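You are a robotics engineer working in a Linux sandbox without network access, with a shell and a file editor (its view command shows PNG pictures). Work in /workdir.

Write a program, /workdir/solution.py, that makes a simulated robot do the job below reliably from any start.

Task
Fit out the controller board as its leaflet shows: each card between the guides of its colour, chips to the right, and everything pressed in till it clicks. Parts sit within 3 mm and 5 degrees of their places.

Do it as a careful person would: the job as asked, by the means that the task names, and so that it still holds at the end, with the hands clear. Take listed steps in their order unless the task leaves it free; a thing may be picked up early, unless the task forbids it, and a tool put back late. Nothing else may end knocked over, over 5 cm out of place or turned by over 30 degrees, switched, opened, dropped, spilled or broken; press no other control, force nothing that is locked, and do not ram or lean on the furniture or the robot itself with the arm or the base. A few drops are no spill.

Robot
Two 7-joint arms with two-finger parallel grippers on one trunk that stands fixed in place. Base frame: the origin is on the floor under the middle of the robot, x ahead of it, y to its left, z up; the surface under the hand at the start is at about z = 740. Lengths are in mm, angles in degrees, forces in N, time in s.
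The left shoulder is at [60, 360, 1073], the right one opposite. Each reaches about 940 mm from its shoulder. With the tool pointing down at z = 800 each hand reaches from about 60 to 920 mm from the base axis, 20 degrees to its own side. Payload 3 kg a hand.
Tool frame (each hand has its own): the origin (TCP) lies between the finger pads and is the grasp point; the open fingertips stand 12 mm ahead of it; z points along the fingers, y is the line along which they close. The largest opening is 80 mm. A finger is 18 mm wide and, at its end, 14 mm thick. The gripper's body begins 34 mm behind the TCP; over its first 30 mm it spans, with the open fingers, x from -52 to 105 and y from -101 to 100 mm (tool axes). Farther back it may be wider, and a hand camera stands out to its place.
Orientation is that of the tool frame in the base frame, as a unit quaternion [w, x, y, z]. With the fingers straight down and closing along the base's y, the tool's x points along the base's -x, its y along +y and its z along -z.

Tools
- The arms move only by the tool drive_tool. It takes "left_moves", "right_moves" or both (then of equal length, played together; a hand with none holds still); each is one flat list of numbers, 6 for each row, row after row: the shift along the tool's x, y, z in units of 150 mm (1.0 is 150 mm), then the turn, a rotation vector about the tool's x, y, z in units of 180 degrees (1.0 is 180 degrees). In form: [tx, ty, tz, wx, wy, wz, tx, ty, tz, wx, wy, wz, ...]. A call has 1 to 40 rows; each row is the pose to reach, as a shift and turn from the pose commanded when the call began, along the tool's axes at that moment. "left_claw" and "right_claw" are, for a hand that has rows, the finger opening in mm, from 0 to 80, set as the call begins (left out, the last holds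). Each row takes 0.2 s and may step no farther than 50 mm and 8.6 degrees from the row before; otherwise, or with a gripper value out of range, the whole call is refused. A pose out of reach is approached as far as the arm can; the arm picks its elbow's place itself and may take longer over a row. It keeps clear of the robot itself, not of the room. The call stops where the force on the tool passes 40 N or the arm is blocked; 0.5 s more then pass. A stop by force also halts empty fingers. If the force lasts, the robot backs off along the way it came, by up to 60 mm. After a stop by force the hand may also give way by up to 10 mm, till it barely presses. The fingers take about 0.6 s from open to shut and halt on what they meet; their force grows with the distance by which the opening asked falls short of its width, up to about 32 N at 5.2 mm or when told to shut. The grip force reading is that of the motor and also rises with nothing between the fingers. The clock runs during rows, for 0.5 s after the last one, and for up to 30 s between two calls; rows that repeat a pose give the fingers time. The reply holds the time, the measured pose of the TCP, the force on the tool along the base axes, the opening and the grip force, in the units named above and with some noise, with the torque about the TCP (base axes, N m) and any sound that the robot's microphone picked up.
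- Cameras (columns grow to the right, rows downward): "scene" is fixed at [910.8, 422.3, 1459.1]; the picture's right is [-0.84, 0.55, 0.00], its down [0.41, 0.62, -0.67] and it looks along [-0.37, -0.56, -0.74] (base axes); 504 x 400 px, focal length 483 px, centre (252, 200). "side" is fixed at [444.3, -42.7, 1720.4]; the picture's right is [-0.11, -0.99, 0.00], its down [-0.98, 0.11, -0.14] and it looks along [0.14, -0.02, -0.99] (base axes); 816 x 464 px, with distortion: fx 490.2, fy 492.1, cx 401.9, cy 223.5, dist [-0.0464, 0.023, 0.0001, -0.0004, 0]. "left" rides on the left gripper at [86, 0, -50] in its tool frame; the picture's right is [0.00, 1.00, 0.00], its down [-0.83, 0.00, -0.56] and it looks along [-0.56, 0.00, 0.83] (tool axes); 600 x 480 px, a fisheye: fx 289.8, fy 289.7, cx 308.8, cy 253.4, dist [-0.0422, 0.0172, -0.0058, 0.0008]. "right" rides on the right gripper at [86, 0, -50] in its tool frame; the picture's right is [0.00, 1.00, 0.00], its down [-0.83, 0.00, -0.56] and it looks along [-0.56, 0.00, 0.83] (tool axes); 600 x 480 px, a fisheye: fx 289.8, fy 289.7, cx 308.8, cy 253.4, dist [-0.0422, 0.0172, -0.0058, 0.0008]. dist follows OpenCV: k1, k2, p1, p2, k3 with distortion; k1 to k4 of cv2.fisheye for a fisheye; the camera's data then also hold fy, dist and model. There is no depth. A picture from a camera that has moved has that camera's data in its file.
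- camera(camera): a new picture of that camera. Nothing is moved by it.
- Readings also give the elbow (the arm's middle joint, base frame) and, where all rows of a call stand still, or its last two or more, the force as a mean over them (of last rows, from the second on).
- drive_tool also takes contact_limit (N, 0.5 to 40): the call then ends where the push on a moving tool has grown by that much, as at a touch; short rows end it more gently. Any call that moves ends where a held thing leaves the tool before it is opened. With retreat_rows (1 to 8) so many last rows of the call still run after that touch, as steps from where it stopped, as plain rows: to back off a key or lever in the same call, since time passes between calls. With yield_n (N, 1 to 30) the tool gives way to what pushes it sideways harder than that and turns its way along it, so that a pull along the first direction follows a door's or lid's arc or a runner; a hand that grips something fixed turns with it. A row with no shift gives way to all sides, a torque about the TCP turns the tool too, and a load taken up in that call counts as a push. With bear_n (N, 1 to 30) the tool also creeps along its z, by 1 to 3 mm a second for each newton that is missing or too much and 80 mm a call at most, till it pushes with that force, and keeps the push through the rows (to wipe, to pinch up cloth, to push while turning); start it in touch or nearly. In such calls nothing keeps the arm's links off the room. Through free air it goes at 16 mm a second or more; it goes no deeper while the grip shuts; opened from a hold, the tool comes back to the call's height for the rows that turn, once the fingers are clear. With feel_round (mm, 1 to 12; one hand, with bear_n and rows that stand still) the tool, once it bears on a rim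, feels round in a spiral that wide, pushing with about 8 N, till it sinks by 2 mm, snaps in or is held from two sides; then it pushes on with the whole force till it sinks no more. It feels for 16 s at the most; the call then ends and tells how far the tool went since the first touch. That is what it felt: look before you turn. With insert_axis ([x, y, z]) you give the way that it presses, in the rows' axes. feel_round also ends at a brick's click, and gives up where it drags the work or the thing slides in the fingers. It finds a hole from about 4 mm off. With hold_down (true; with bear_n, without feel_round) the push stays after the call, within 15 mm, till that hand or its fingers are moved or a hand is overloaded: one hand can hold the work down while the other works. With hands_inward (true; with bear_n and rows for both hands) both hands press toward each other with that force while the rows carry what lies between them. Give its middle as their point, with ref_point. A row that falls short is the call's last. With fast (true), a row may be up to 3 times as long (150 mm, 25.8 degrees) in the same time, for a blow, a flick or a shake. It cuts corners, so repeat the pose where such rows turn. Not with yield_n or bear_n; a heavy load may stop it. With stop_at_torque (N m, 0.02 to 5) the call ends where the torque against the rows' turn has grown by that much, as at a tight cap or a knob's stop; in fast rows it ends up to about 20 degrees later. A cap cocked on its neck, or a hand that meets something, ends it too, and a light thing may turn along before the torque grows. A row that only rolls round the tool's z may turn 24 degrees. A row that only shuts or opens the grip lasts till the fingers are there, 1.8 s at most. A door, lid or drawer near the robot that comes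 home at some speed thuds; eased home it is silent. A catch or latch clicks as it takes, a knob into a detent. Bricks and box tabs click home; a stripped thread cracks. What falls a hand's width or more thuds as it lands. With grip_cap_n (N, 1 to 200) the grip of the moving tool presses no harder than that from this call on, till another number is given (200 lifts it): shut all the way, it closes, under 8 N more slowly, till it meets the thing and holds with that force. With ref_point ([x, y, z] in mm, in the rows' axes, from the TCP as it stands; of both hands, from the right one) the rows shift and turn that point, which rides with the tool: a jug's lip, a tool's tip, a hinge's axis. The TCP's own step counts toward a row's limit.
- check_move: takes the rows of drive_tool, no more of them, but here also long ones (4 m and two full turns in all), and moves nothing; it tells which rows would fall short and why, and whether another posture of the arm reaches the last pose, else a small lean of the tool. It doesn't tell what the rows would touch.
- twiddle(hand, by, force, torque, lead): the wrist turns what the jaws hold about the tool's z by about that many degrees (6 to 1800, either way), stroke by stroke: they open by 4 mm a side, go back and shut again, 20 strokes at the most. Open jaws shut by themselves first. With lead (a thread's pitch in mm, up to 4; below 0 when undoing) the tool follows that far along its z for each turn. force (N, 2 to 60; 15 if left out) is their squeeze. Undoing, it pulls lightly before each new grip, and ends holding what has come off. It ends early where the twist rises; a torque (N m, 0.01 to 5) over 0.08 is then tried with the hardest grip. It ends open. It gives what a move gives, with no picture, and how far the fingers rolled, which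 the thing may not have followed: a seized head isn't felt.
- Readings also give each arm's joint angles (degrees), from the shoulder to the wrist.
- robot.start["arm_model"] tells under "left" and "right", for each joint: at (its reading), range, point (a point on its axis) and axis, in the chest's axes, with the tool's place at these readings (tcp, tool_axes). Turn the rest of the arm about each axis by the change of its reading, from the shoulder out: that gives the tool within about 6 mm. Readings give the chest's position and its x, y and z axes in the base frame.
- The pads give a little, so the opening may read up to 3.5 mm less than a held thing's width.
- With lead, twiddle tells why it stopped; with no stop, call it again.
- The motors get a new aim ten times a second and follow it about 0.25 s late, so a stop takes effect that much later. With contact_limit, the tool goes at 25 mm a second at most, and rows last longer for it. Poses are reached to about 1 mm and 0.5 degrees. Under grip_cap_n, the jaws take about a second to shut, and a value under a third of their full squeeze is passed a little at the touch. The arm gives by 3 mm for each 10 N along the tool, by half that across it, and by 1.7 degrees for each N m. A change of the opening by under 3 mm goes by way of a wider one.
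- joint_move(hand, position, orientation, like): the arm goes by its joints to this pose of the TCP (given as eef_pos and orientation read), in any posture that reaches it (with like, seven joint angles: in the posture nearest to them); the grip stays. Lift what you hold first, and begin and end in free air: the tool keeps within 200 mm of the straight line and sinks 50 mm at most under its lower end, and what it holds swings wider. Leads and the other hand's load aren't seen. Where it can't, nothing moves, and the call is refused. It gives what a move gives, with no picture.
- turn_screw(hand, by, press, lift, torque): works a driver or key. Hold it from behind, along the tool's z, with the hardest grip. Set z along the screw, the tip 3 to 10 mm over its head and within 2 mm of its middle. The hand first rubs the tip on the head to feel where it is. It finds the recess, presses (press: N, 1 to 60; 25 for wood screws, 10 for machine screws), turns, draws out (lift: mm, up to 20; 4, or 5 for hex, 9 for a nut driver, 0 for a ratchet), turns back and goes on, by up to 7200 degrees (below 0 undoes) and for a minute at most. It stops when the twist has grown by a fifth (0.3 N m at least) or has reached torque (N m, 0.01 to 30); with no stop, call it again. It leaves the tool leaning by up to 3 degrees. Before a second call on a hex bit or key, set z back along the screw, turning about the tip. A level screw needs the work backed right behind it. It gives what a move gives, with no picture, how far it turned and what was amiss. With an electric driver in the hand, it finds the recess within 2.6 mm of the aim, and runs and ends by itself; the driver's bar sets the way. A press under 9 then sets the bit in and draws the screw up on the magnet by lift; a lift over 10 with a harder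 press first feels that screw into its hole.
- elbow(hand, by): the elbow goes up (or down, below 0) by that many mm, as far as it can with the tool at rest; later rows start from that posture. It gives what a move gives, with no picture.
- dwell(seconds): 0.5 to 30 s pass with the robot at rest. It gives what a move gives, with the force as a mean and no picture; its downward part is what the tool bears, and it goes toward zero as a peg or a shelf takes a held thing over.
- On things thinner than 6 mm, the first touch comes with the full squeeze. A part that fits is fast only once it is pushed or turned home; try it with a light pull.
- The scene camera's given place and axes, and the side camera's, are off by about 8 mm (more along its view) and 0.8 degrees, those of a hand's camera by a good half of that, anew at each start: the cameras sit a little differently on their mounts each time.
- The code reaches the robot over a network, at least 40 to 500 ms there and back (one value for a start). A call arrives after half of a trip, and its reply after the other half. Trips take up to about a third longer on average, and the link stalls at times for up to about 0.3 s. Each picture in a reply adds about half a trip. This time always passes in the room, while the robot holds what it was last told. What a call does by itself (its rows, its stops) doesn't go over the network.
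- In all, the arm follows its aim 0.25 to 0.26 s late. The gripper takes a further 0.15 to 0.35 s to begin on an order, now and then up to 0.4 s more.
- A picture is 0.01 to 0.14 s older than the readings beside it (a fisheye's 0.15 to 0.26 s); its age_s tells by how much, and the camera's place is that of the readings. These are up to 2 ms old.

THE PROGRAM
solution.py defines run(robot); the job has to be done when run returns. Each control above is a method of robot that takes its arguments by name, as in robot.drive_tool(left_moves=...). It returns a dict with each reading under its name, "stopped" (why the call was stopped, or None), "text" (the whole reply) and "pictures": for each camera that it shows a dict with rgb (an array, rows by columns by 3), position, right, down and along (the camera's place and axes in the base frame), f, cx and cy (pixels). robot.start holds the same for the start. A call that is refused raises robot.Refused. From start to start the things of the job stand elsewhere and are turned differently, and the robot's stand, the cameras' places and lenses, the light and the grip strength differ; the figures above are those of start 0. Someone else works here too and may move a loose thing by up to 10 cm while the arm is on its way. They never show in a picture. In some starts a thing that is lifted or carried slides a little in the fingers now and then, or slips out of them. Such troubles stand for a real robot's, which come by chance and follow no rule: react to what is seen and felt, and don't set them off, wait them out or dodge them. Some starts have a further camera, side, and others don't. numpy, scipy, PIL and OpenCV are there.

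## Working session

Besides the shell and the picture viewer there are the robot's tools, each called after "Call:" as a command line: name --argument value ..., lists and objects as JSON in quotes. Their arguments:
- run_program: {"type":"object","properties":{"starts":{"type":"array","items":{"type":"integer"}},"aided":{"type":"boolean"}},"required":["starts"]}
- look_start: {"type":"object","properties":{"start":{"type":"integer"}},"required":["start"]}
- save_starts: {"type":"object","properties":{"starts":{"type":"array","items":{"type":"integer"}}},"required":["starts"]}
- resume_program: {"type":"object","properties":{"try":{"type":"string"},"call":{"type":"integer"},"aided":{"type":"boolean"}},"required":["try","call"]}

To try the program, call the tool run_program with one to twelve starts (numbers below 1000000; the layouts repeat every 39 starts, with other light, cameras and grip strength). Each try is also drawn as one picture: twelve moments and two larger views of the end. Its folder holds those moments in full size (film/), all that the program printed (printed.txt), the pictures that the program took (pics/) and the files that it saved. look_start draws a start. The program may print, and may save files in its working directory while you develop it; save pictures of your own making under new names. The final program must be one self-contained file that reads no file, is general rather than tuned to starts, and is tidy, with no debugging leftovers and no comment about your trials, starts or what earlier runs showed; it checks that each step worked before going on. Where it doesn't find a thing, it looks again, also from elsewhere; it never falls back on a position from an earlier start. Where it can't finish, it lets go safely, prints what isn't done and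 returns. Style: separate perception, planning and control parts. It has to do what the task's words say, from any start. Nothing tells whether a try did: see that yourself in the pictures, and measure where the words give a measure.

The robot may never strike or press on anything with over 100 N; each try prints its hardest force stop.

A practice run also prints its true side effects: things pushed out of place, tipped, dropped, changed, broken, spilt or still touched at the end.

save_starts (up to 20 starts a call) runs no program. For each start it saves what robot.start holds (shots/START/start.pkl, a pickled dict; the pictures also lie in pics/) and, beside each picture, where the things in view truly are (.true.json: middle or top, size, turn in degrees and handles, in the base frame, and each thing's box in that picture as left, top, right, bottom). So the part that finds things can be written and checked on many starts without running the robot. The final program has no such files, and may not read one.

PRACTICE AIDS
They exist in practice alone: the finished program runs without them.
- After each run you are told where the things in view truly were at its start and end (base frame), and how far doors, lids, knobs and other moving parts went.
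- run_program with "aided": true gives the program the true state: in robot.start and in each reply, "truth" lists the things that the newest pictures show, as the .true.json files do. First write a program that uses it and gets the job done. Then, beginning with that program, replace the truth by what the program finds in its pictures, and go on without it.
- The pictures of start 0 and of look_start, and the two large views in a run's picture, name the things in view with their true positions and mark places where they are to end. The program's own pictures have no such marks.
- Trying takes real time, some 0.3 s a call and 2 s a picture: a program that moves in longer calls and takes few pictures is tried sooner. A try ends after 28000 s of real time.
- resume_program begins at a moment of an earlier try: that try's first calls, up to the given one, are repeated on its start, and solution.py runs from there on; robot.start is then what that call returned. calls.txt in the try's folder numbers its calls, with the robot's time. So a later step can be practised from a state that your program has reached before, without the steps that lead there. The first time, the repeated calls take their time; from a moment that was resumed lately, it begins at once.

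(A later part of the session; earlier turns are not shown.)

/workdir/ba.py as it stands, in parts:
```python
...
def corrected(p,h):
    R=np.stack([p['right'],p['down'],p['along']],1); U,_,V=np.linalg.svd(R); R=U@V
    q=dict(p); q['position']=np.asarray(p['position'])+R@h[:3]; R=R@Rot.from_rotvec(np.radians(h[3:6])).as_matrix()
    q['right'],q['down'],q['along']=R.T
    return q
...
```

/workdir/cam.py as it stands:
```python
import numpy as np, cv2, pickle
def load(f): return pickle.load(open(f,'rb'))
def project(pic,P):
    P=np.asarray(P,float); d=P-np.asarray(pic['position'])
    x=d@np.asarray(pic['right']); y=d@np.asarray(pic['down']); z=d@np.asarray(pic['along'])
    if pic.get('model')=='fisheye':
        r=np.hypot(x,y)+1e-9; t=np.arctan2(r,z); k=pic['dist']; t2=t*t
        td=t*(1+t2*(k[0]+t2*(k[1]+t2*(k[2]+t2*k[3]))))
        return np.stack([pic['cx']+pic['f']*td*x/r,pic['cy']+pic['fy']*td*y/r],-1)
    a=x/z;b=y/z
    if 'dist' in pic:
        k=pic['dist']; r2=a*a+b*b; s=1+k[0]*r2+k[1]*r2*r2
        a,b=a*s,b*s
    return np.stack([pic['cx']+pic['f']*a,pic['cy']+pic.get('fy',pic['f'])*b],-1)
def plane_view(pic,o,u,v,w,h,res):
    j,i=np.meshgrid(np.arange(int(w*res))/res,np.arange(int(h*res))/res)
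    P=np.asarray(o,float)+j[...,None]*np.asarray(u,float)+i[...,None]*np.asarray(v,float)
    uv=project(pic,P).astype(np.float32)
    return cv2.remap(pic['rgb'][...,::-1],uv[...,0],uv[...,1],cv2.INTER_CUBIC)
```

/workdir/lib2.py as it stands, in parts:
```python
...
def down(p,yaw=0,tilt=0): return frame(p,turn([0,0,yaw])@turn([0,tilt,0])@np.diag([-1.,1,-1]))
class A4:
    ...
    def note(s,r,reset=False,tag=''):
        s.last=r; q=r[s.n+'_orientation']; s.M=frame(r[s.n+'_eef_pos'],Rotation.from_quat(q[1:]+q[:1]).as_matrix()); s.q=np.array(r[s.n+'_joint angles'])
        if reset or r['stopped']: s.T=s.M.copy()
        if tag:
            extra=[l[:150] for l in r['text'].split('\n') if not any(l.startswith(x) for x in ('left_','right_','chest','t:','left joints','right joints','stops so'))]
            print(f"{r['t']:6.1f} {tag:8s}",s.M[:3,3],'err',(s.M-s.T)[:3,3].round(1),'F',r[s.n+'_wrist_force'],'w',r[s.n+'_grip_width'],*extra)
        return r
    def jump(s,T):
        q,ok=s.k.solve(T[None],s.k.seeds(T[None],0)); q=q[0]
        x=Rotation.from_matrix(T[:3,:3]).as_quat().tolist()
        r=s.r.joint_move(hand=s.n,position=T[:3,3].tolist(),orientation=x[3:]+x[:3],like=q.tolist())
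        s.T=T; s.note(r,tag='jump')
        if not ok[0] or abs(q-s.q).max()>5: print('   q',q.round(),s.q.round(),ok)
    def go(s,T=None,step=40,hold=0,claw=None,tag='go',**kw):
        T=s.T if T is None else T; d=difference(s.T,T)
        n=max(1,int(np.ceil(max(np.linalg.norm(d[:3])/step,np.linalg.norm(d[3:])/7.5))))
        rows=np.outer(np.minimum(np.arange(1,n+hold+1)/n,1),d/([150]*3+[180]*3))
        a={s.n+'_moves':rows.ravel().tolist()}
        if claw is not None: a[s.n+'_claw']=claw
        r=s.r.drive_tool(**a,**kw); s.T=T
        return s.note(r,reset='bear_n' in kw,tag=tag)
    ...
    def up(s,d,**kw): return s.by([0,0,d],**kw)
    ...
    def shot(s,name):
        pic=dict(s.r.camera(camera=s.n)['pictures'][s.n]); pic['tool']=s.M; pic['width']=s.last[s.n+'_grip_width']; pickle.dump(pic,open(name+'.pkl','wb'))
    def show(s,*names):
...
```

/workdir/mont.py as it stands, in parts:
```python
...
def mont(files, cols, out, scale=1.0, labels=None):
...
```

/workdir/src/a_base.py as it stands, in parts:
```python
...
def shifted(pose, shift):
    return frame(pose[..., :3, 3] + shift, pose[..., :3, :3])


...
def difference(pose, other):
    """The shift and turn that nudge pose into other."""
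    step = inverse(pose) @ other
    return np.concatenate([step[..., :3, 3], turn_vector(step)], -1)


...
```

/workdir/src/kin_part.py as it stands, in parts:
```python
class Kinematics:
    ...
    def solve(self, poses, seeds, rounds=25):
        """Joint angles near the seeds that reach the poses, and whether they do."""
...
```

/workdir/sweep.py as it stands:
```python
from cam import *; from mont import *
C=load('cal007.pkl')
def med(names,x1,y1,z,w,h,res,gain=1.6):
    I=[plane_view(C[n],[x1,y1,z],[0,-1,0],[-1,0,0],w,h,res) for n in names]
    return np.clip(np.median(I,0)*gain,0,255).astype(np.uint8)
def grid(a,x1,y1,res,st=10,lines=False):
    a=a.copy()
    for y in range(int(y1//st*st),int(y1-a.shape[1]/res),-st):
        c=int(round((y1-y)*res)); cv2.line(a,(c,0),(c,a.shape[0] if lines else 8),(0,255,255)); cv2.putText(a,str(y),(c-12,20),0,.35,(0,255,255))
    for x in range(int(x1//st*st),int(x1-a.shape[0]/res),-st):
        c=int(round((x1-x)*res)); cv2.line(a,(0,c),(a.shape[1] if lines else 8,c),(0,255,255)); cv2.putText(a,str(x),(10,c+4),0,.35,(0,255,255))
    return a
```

View /workdir/v/a.png

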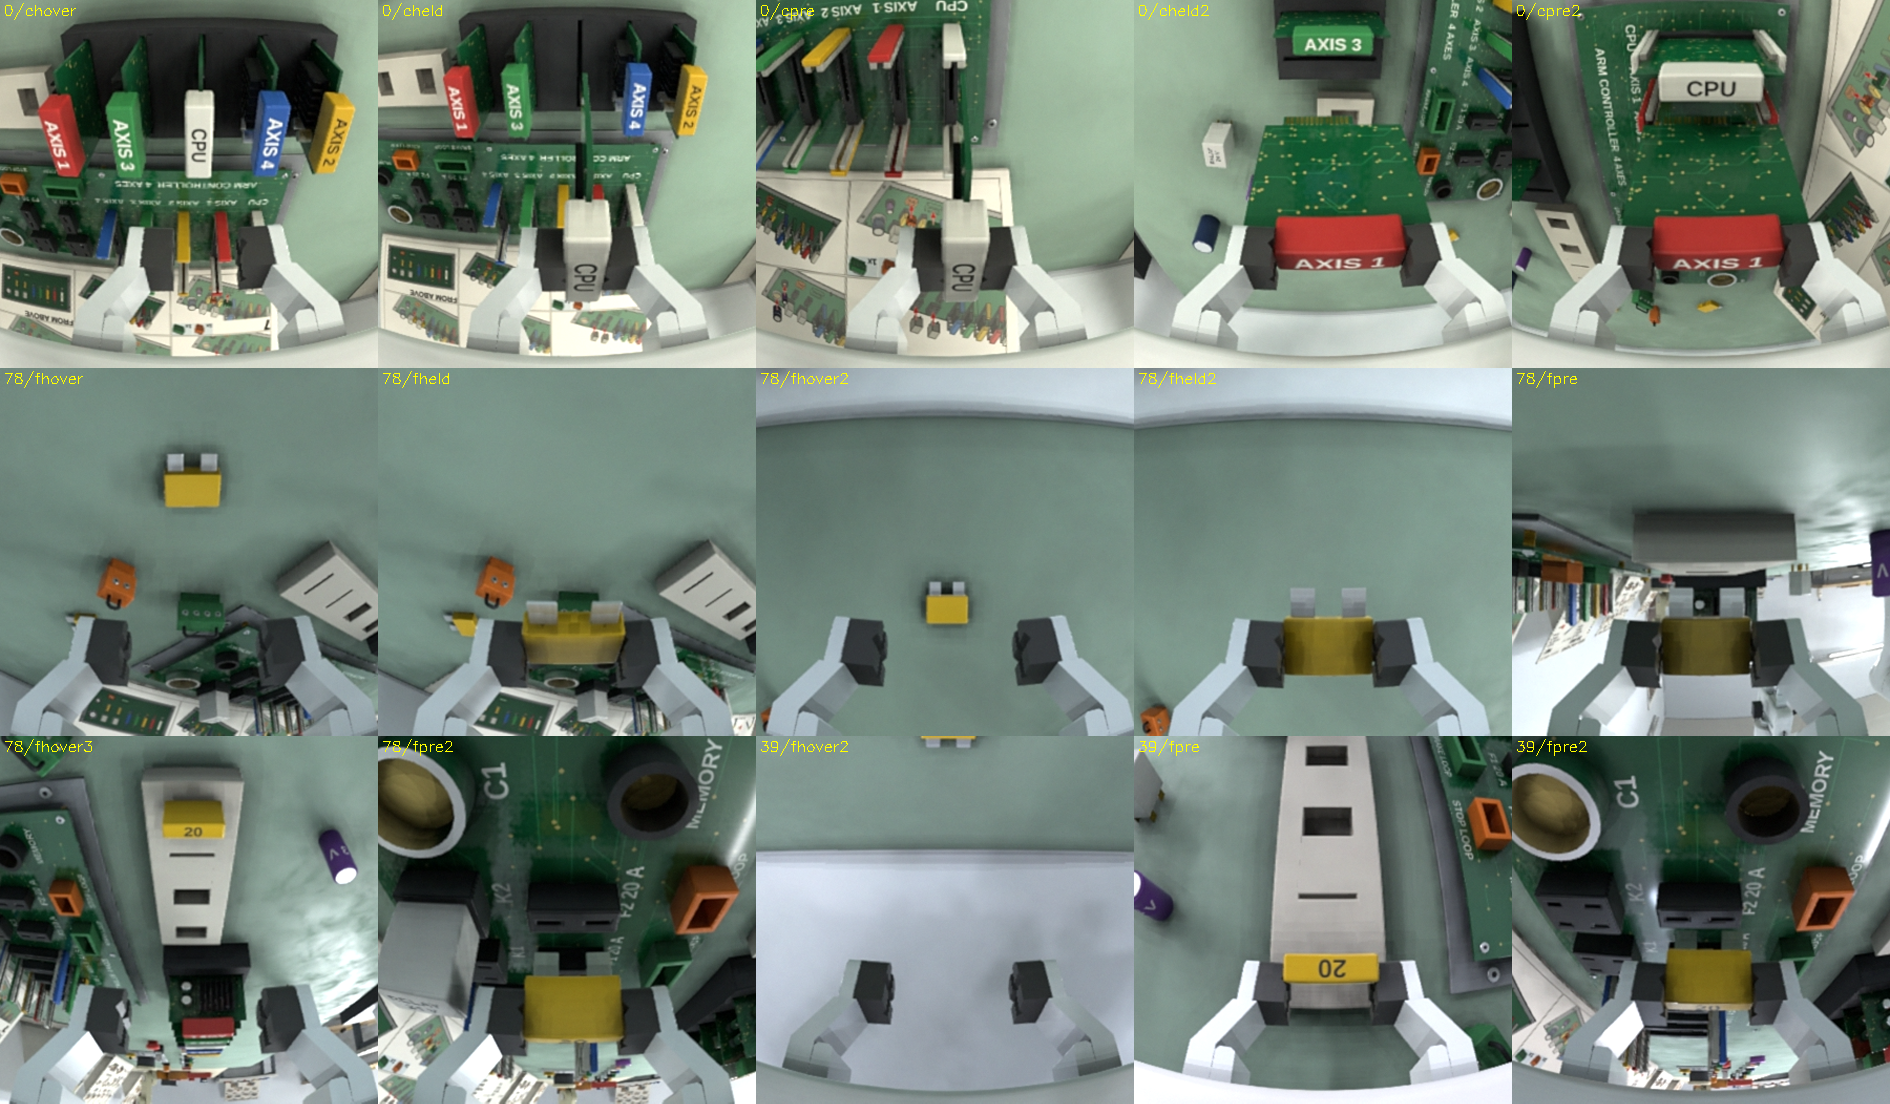

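```bash
cd /workdir; cat > solution.py <<'EOF'
import sys; sys.path.insert(0,'/workdir')
from lib2 import *
def run(robot):
    L=A4(robot,'left'); A=A4(robot,'right')
    L.jump(down([400,400,1020]))
    def rep(tag,q0,t0): print(f'   {tag:10s} dt',round(A.last['t']-t0,1),'err',(A.M-A.T)[:3,3].round(1),difference(A.T,A.M)[3:].round(1),'dq',(A.q-q0).round(1))
    def do(tag,f):
        q0=A.q.copy(); t0=A.last['t']; f(); rep(tag,q0,t0)
    def jm(T):
        q,ok=A.k.solve(T[None],A.q[None]); x=Rotation.from_matrix(T[:3,:3]).as_quat().tolist()
        r=robot.joint_move(hand='right',position=T[:3,3].tolist(),orientation=x[3:]+x[:3],like=q[0].tolist()); A.T=T; A.note(r)
    for T in [down([714,-104,930],90,-12),down([500,-330,900],0,0),down([575,-190,960],-90,40),down([600,-300,900],170,0)]:
        A.jump(T); print(A.q)
        do('still',lambda:A.go(hold=2,tag=''))
        do('fast',lambda:A.up(-60,tag=''))
        do('still',lambda:A.go(hold=2,tag=''))
        do('trim',lambda:jm(A.T))
        do('guard',lambda:A.up(-8,contact_limit=4,tag=''))
        do('slow',lambda:A.up(68,step=12,tag=''))
        A.jump(T)
        do('joint',lambda:jm(shifted(T,[0,0,-60])))
        do('guard',lambda:A.up(-8,contact_limit=4,tag=''))
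        do('guard',lambda:A.up(-8,contact_limit=4,step=2,tag=''))
        do('joint',lambda:jm(shifted(T,[0,0,-50])))
        do('joint',lambda:jm(T))
    A.jump(down([500,-330,800])); A.go(claw=0); A.up(-60,contact_limit=4); A.go(hold=3,bear_n=10)
    do('contact',lambda:jm(shifted(A.T,[0,0,30])))
    print(A.last['text'])
    do('ram',lambda:jm(shifted(A.T,[0,0,-50])))
    print(A.last['text'])
    A.up(80)
    r=robot.dwell(seconds=0.5); print(r['text'])
    r=robot.camera(camera='right'); print(r['text'],{k:v for k,v in r['pictures']['right'].items() if k!='rgb'})
EOF
```

```text
(no output)
```

Call:
run_program --starts '[0]' --aided true

```text
start 0: the program ran to its end; ended at 81 s after 62 calls; force stops 1, the hardest at 48 N; side effects: none; picture: runs/011_start0/film.png
truly, at the start (base frame, mm): white circuit card middle [558.0, 73.0, 787.0], turned -89.0 degrees; red circuit card middle [560.0, -1.0, 787.0], turned -89.0 degrees; yellow circuit card middle [556.0, 143.0, 787.0], turned -89.0 degrees; green circuit card middle [559.0, 35.0, 787.0], turned -89.0 degrees; blue circuit card middle [557.0, 107.0, 787.0], turned -89.0 degrees; relay middle [457.0, -83.0, 762.0], turned -4.0 degrees; blade fuse middle [749.0, -277.0, 744.0], turned 133.0 degrees; relay middle [438.0, 124.0, 762.0], turned 49.0 degrees; blade fuse middle [573.0, -301.0, 744.0], turned 40.0 degrees; green loop plug middle [649.0, -228.0, 759.0], turned -56.0 degrees; orange loop plug middle [659.0, -291.0, 759.0], turned -84.0 degrees; capacitor middle [403.0, -237.0, 763.0], turned 34.0 degrees; memory cell middle [483.0, -150.0, 757.0], turned 23.0 degrees; card stand middle [558.0, 75.0, 753.0], turned -89.0 degrees; parts block middle [575.0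, -118.0, 747.0], turned -90.0 degrees
truly, at the end (base frame, mm): white circuit card middle [558.0, 73.0, 787.0], turned -89.0 degrees; red circuit card middle [560.0, -1.0, 787.0], turned -89.0 degrees; yellow circuit card middle [556.0, 143.0, 787.0], turned -89.0 degrees; green circuit card middle [559.0, 35.0, 787.0], turned -89.0 degrees; blue circuit card middle [557.0, 107.0, 787.0], turned -89.0 degrees; relay middle [457.0, -83.0, 762.0], turned -4.0 degrees; blade fuse middle [749.0, -277.0, 744.0], turned 133.0 degrees; relay middle [438.0, 124.0, 762.0], turned 49.0 degrees; blade fuse middle [573.0, -301.0, 744.0], turned 40.0 degrees; green loop plug middle [649.0, -228.0, 759.0], turned -56.0 degrees; orange loop plug middle [659.0, -291.0, 759.0], turned -84.0 degrees; capacitor middle [403.0, -237.0, 763.0], turned 34.0 degrees; memory cell middle [483.0, -150.0, 757.0], turned 23.0 degrees; parts block middle [575.0, -118.0, 747.0], turned -90.0 degrees; force sensor middle [585.0, 525.0, 752.0], turned -90.0 degrees; stop button middle [665.0, 520.0, 752.0], turned -90.0 degrees
.002, 1.0, 0.002]
right_wrist_force: [-1.0, -0.5, -0.1]
right_torque: [0.02, 0.0, 0.0]
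right_grip_width: 0.0
right_grasp_force: 24.6
right_joint angles: [3.5, 19.4, 0.3, 147.0, 0.3, 13.6, 3.4]
right_elbow: [241.6, -346.7, 1343.5]
chest position: [-0.1, -0.1, 1073.1]
chest axes: [[1.0, 0.0, 0.0], [0.0, 1.0, 0.0], [0.0, 0.0, 1.0]]
   ram        dt 1.2 err [0. 0. 0.] [0. 0. 0.] dq [ 0.3  5.5 -0.2 -1.7 -0.1 -3.6  0.2]
t: 78.7
left_eef_pos: [400.2, 400.2, 1020.0]
left_orientation: [-0.002, 0.001, 1.0, 0.0]
left_wrist_force: [1.2, 0.6, -0.3]
left_torque: [0.01, 0.05, 0.01]
left_grip_width: 80.0
left_grasp_force: 0.1
left_joint angles: [-6.4, -33.6, -0.3, 158.9, -0.3, 54.9, -6.6]
left_elbow: [-44.2, 348.3, 1382.7]
right_eef_pos: [500.7, -329.9, 752.7]
right_orientation: [-0.003, -0.002, 1.0, 0.001]
right_wrist_force: [0.1, 0.3, 0.0]
right_torque: [0.03, 0.04, 0.02]
right_grip_width: 13.1
right_grasp_force: 2.5
right_joint angles: [3.8, 24.9, 0.1, 145.3, 0.2, 10.0, 3.6]
right_elbow: [269.4, -343.6, 1323.5]
chest position: [0.1, -0.1, 1073.1]
chest axes: [[1.0, 0.0, -0.0002], [0.0, 1.0, 0.0], [0.0002, 0.0, 1.0]]
stops so far: 1, the hardest at 48 N
stopped (right hand): the force on the tool passed its limit at 48 N (the readings are from after the stop); the commanded pose is now the measured one
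  79.7 go       [ 501.9 -329.7  831.7] err [ 1.2  0.2 -1. ] F [0.5, 0.6, -0.9] w 0.0
t: 80.8
left_eef_pos: [400.0, 400.1, 1020.0]
left_orientation: [-0.002, 0.001, 1.0, 0.0]
left_wrist_force: [0.3, 0.0, -0.1]
left_mean force: [-0.25, -0.01, 0.0]
left_torque: [-0.03, -0.04, 0.02]
left_grip_width: 80.0
left_grasp_force: 0.1
left_joint angles: [-6.4, -33.6, -0.3, 158.9, -0.3, 54.9, -6.6]
left_elbow: [-44.2, 348.3, 1382.7]
right_eef_pos: [501.9, -329.6, 831.9]
right_orientation: [-0.001, -0.001, 1.0, 0.002]
right_wrist_force: [0.7, -0.2, 0.6]
right_mean force: [0.12, -0.01, 0.04]
right_torque: [0.03, 0.03, 0.03]
right_grip_width: 0.0
right_grasp_force: 0.0
right_joint angles: [3.5, 10.8, 0.4, 148.2, 0.3, 21.1, 3.5]
right_elbow: [198.2, -349.7, 1366.1]
chest position: [-0.1, -0.1, 1073.1]
chest axes: [[1.0, 0.0, 0.0], [0.0, 1.0, 0.0], [0.0, 0.0, 1.0]]
stops so far: 1, the hardest at 48 N
taken {'position': array([ 416.1, -329.8,  882.6]), 'right': array([-0.,  1.,  0.]), 'down': array([ 0.83, -0.  ,  0.56]), 'along': array([ 0.56,  0.  , -0.83]), 'f': 289.8, 'cx': 308.8, 'cy': 253.4, 'fy': 289.7, 'dist': array([-0.04,  0.02, -0.01,  0.  ]), 'model': 'fisheye', 'age_s': 0.234}
```

```bash
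cd /workdir; head -64 runs/011_start0/printed.txt | cut -c1-130
```

```text
   1.6 jump     [ 399.9  400.3 1019.9] err [-0.1  0.3 -0.1] F [-0.7, -0.4, -0.8] w 80.0
   4.4 jump     [ 714.1 -104.3  929.8] err [ 0.1 -0.3 -0.2] F [0.0, 0.0, 0.0] w 80.2
[ 16.1  33.5   3.6  93.1  12.3  50.1 -78.8]
   still      dt 1.1 err [ 0.3 -0.1 -0.4] [-0.1 -0.1 -0.1] dq [0.  0.  0.  0.  0.1 0.  0.1]
   fast       dt 1.0 err [-1.   0.6  1.7] [-0.  -0.2 -0.1] dq [-0.3  5.1  0.7  0.9  0.3 -5.9 -1.1]
   still      dt 1.2 err [-1.1  0.5  0.9] [-0.1 -0.1 -0.1] dq [0.  0.  0.  0.1 0.  0.  0. ]
   trim       dt 0.8 err [-0.1 -0.1 -0.1] [-0.1 -0.1 -0.1] dq [ 0.   0.2  0.  -0.2 -0.1  0.  -0.1]
   guard      dt 0.9 err [-0.5 -0.1  0.1] [-0.  -0.2 -0.1] dq [-0.1  0.7  0.1  0.   0.1 -0.8 -0.1]
   slow       dt 1.8 err [ 0.  -0.2  0. ] [-0.1 -0.1 -0.1] dq [-0.3 -6.   0.1 -0.7 -1.   6.6  1.7]
  12.0 jump     [ 714.  -104.1  929.9] err [ 0.  -0.1 -0.1] F [-0.5, 0.8, 1.4] w 80.2
   joint      dt 0.9 err [0.5 0.2 0.4] [-0.  -0.2 -0.1] dq [-0.3  5.4  0.6  0.5  0.2 -5.8 -1.2]
   guard      dt 0.9 err [-0.2  0.1 -0.1] [-0.1 -0.1 -0.1] dq [-0.1  0.7  0.   0.1  0.  -0.8 -0.1]
   guard      dt 1.4 err [0.2 0.4 0.3] [-0.  -0.2 -0.1] dq [ 0.   0.8  0.1 -0.2  0.  -0.7 -0.1]
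   joint      dt 0.9 err [-0.3  0.  -1. ] [-0.1 -0.1  0. ] dq [-0.1 -2.5  0.1  0.3 -0.3  2.3  0.6]
   joint      dt 0.9 err [ 0.  -0.4  0. ] [-0.1 -0.1 -0.1] dq [-0.3 -4.4  0.1 -0.7 -0.6  5.   1.2]
  19.6 jump     [ 499.5 -330.7  899.7] err [-0.5 -0.7 -0.3] F [0.4, 0.1, 0.0] w 80.2
[  6.7  -0.5  -2.9 148.7   0.   31.6   3.9]
   still      dt 1.2 err [-0.3 -0.3 -0.4] [ 0.  -0.1  0. ] dq [ 0.   0.1  0.1 -0.1  0.   0.1 -0.1]
   fast       dt 1.0 err [0.  0.1 0. ] [ 0.   0.  -0.1] dq [-0.1  9.7  0.3  0.   1.2 -9.6 -0.9]
   still      dt 1.2 err [0.1 0.  0.1] [ 0.  -0.1 -0.1] dq [ 0.  -0.1  0.   0.1  0.  -0.1  0.1]
   trim       dt 0.8 err [0.1 0.  0.1] [ 0.  -0.1 -0.1] dq [0. 0. 0. 0. 0. 0. 0.]
   guard      dt 0.9 err [0.2 0.1 0.5] [ 0.  -0.1 -0.1] dq [-0.1  1.3  0.1 -0.2  0.1 -1.1 -0.1]
   slow       dt 1.8 err [-0.1  0.   0.3] [ 0.  -0.1 -0.1] dq [  0.1 -11.   -0.3   0.2  -1.3  10.9   0.9]
  27.3 jump     [ 499.9 -329.9  900.1] err [-0.1  0.1  0.1] F [0.1, -0.1, 0.0] w 80.2
   joint      dt 1.1 err [0.1 0.5 0. ] [ 0.   0.  -0.1] dq [-0.1  9.7  0.3  0.   1.1 -9.7 -0.7]
   guard      dt 0.9 err [0.  0.2 0.6] [ 0.  -0.1 -0.1] dq [ 0.   1.3  0.1 -0.1  0.2 -1.2 -0.1]
   guard      dt 1.4 err [ 0.  -0.3  0.3] [ 0.  -0.1  0. ] dq [-0.2  1.4  0.1 -0.1  0.2 -1.4 -0.3]
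   joint      dt 0.9 err [-0.3 -0.1 -0.1] [ 0.  -0.1 -0.1] dq [ 0.2 -4.4 -0.3  0.4 -0.6  4.   0.5]
   joint      dt 1.0 err [ 0.5 -0.3  0. ] [ 0.  -0.1  0. ] dq [ 0.  -7.9 -0.1 -0.3 -0.9  8.2  0.6]
  34.6 jump     [ 574.8 -189.8  960.4] err [-0.2  0.2  0.4] F [0.3, 0.6, 0.6] w 80.2
[  7.9   7.8   1.3 129.6  54.7  50.6  60.1]
   still      dt 1.2 err [-0.1  0.1  0.4] [0.  0.1 0.1] dq [ 0.   0.   0.1  0.1  0.4 -0.1 -0.4]
   fast       dt 1.0 err [-1.  -1.5 -0.1] [0.1 0.3 0. ] dq [-4.6  7.2  5.2  0.   4.1 -5.  -6.9]
   still      dt 1.2 err [-0.8 -1.6 -0.1] [0.  0.1 0.1] dq [ 0.1 -0.1  0.   0.  -0.1  0.   0.1]
   trim       dt 0.7 err [ 0.1  0.3 -0.2] [0.  0.1 0.1] dq [ 0.1  0.2  0.1 -0.2  0.  -0.1  0.2]
   guard      dt 0.9 err [0.2 0.  0.3] [0.  0.1 0.1] dq [ 0.   1.   0.1 -0.2  0.6 -0.6 -0.9]
   slow       dt 1.8 err [-0.1 -0.3 -0.1] [-0.1  0.   0.2] dq [-0.1 -8.2 -0.9  0.5 -5.2  5.2  7.9]
  42.2 jump     [ 574.8 -190.   959.9] err [-0.2  0.  -0.1] F [-0.2, -0.7, -0.3] w 80.2
   joint      dt 0.9 err [ 0.2 -0.3  0.2] [-0.   0.2  0. ] dq [ 0.   7.2  0.8 -0.3  4.6 -4.6 -7. ]
   guard      dt 0.9 err [ 0.2 -0.4 -0.1] [0.  0.1 0.1] dq [ 0.   1.   0.1 -0.2  0.6 -0.6 -0.9]
   guard      dt 1.6 err [-0.3  0.   0.4] [0.  0.1 0.1] dq [ 0.   0.9  0.1 -0.1  0.7 -0.6 -0.9]
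   joint      dt 0.9 err [-0.2 -0.1  0.5] [-0.1  0.   0.2] dq [ 0.1 -3.3 -0.4  0.6 -2.1  1.8  3.1]
   joint      dt 0.9 err [-0.1  0.2  0.4] [-0.1  0.   0.2] dq [ 0.  -5.9 -0.6  0.  -3.8  3.9  5.8]
  53.4 jump     [ 599.7 -300.4  900.2] err [-0.3 -0.4  0.2] F [-0.3, -0.2, 0.8] w 80.2
[   2.8   13.7    3.4  128.6   -0.9   37.6 -163.2]
   still      dt 1.2 err [-0.4 -0.4  0.2] [ 0.2 -0.  -0.1] dq [0.1 0.  0.  0.  0.  0.  0. ]
   fast       dt 1.0 err [-0.4 -0.6  0.1] [ 0.3 -0.  -0.1] dq [ 2.1  7.5 -2.2  0.1  0.6 -7.5 -0.4]
   still      dt 1.2 err [-0.4 -0.3  0.2] [ 0.3 -0.  -0.1] dq [ 0.1 -0.1  0.   0.1 -0.1 -0.1  0. ]
   trim       dt 0.8 err [-0.4 -0.3  0.1] [ 0.2 -0.  -0.1] dq [0. 0. 0. 0. 0. 0. 0.]
   guard      dt 0.9 err [-0.3  0.3  0.3] [ 0.2 -0.  -0.1] dq [ 0.   1.1  0.  -0.2 -0.1 -0.9  0.1]
   slow       dt 1.7 err [ 1.1  0.3 -0.1] [ 0.3 -0.  -0.1] dq [-0.8 -8.4  0.8 -0.2  0.1  8.5  0. ]
  61.1 jump     [ 599.3 -300.   900. ] err [-0.7  0.   0. ] F [0.0, 0.0, 0.1] w 80.2
   joint      dt 0.9 err [0.1 0.  0. ] [ 0.   0.  -0.1] dq [ 0.   7.5  0.   0.  -1.1 -7.4  0.9]
   guard      dt 0.9 err [-0.2  0.   0.3] [ 0.   0.1 -0. ] dq [ 0.   1.   0.  -0.1 -0.1 -1.   0.1]
   guard      dt 1.4 err [ 0.1  0.2 -0.1] [ 0.   0.1 -0. ] dq [-0.1  1.2  0.  -0.1 -0.2 -1.   0.1]
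   joint      dt 0.9 err [-0.3  0.1  0.1] [ 0.   0.1 -0. ] dq [-0.3 -3.6  0.4  0.4  0.1  3.1 -0.1]
   joint      dt 1.0 err [ 0.  -0.1  0.3] [ 0.   0.1 -0. ] dq [-0.7 -6.1  0.7 -0.2  0.4  6.3 -0.3]
  70.8 jump     [ 500.  -330.1  799.9] err [ 0.  -0.1 -0.1] F [-0.1, 0.4, -0.4] w 80.2
  72.4 go       [ 500.1 -330.2  799.9] err [ 0.1 -0.2 -0.1] F [-0.2, 0.1, -0.2] w 0.0
  75.2 go       [ 499.7 -329.8  752.3] err [0. 0. 0.] F [1.2, 0.9, 0.4] w 0.0 stopped in row 2 (right hand): the force on the tool
  76.6 go       [ 499.7 -329.8  752.3] err [0. 0. 0.] F [-2.1, 0.1, 8.3] w 0.0
   contact    dt 0.9 err [-0.2 -0.4  0.1] [-0.1  0.1 -0.1] dq [-0.2 -5.6  0.2  1.5  0.1  4.1 -0.1]
t: 77.5
left_eef_pos: [400.0, 400.1, 1020.0]
```

```bash
cd /workdir; cat runs/010_start0/pics/0*_left.json | tail -c 600; echo; cat shots/0/pics/000_side.json; echo; cat shots/0/pics/000_scene.json; df -h . | tail -1
python -c "
from sweep import *
def face(names,o,u,v,w,h,res,g=1.6): return np.clip(np.median([plane_view(C[n],o,u,v,w,h,res) for n in names],0)*g,0,255).astype(np.uint8)
P=load('runs/010_start0/cheld2.pkl')
from ba import corrected
h=np.load('h007.npy')[1]; P=corrected(P,h); T=P['tool']; print(T.round(2))
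c,s=np.cos(np.radians(3)),np.sin(np.radians(3))
a=np.clip(plane_view(P,[559.4-45,-1.5+.8,935.6+5],[1,0,0],[0,s,-c],90,100,8)*1.8,0,255).astype(np.uint8)
for k in range(0,100,10): cv2.line(a,(0,k*8),(12,k*8),(0,255,255)); cv2.putText(a,str(k),(14,k*8+4),0,.4,(0,255,255)); cv2.line(a,(k*8+40,0),(k*8+40,12),(0,255,255)); cv2.putText(a,str(k-40),(k*8+30,24),0,.4,(0,255,255))
f=lambda n: np.clip(C[n]['rgb'][...,::-1]*2.0,0,255).astype(np.uint8)
b=cv2.resize(f('R17')[370:480,260:400],None,fx=5,fy=5,interpolation=cv2.INTER_CUBIC)
d=cv2.resize(f('L7')[80:240,230:370],None,fx=5,fy=5,interpolation=cv2.INTER_CUBIC)
mont([a,b,d],3,'v/a.png',.85)
"
```

```text
172, -0.0058, 0.0008], "model": "fisheye", "age_s": 0.21}{"position": [558.1, 85.6, 985.7], "right": [0.9998, 0.0174, -0.0022], "down": [0.0156, -0.8294, 0.5585], "along": [0.0079, -0.5584, -0.8296], "f": 289.8, "cx": 308.8, "cy": 253.4, "fy": 289.7, "dist": [-0.0422, 0.0172, -0.0058, 0.0008], "model": "fisheye", "age_s": 0.197}{"position": [738.3, 184.4, 953.0], "right": [1.0, -0.0003, 0.0012], "down": [-0.0009, -0.8535, 0.521], "along": [0.0008, -0.521, -0.8535], "f": 289.8, "cx": 308.8, "cy": 253.4, "fy": 289.7, "dist": [-0.0422, 0.0172, -0.0058, 0.0008], "model": "fisheye", "age_s": 0.199}
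{"position": [444.3, -42.7, 1720.4], "right": [-0.1107, -0.9939, 0.0], "down": [-0.9843, 0.1097, -0.1385], "along": [0.1377, -0.0153, -0.9904], "f": 490.2, "cx": 401.9, "cy": 223.5, "fy": 492.1, "dist": [-0.0464, 0.023, 0.0001, -0.0004, 0], "model": "radial", "age_s": 0.106}
{"position": [910.8, 422.3, 1459.1], "right": [-0.8371, 0.547, 0.0], "down": [0.4062, 0.6216, -0.6697], "along": [-0.3664, -0.5606, -0.7426], "f": 483.3, "cx": 252.0, "cy": 200.0, "age_s": 0.1}/dev/vda        252G  1.9G   80G   3% /
[[-2.000e-02  1.000e+00 -0.000e+00  5.594e+02]
 [ 1.000e+00  2.000e-02  0.000e+00 -1.500e+00]
 [ 0.000e+00  0.000e+00 -1.000e+00  9.356e+02]
 [ 0.000e+00  0.000e+00  0.000e+00  1.000e+00]]
```

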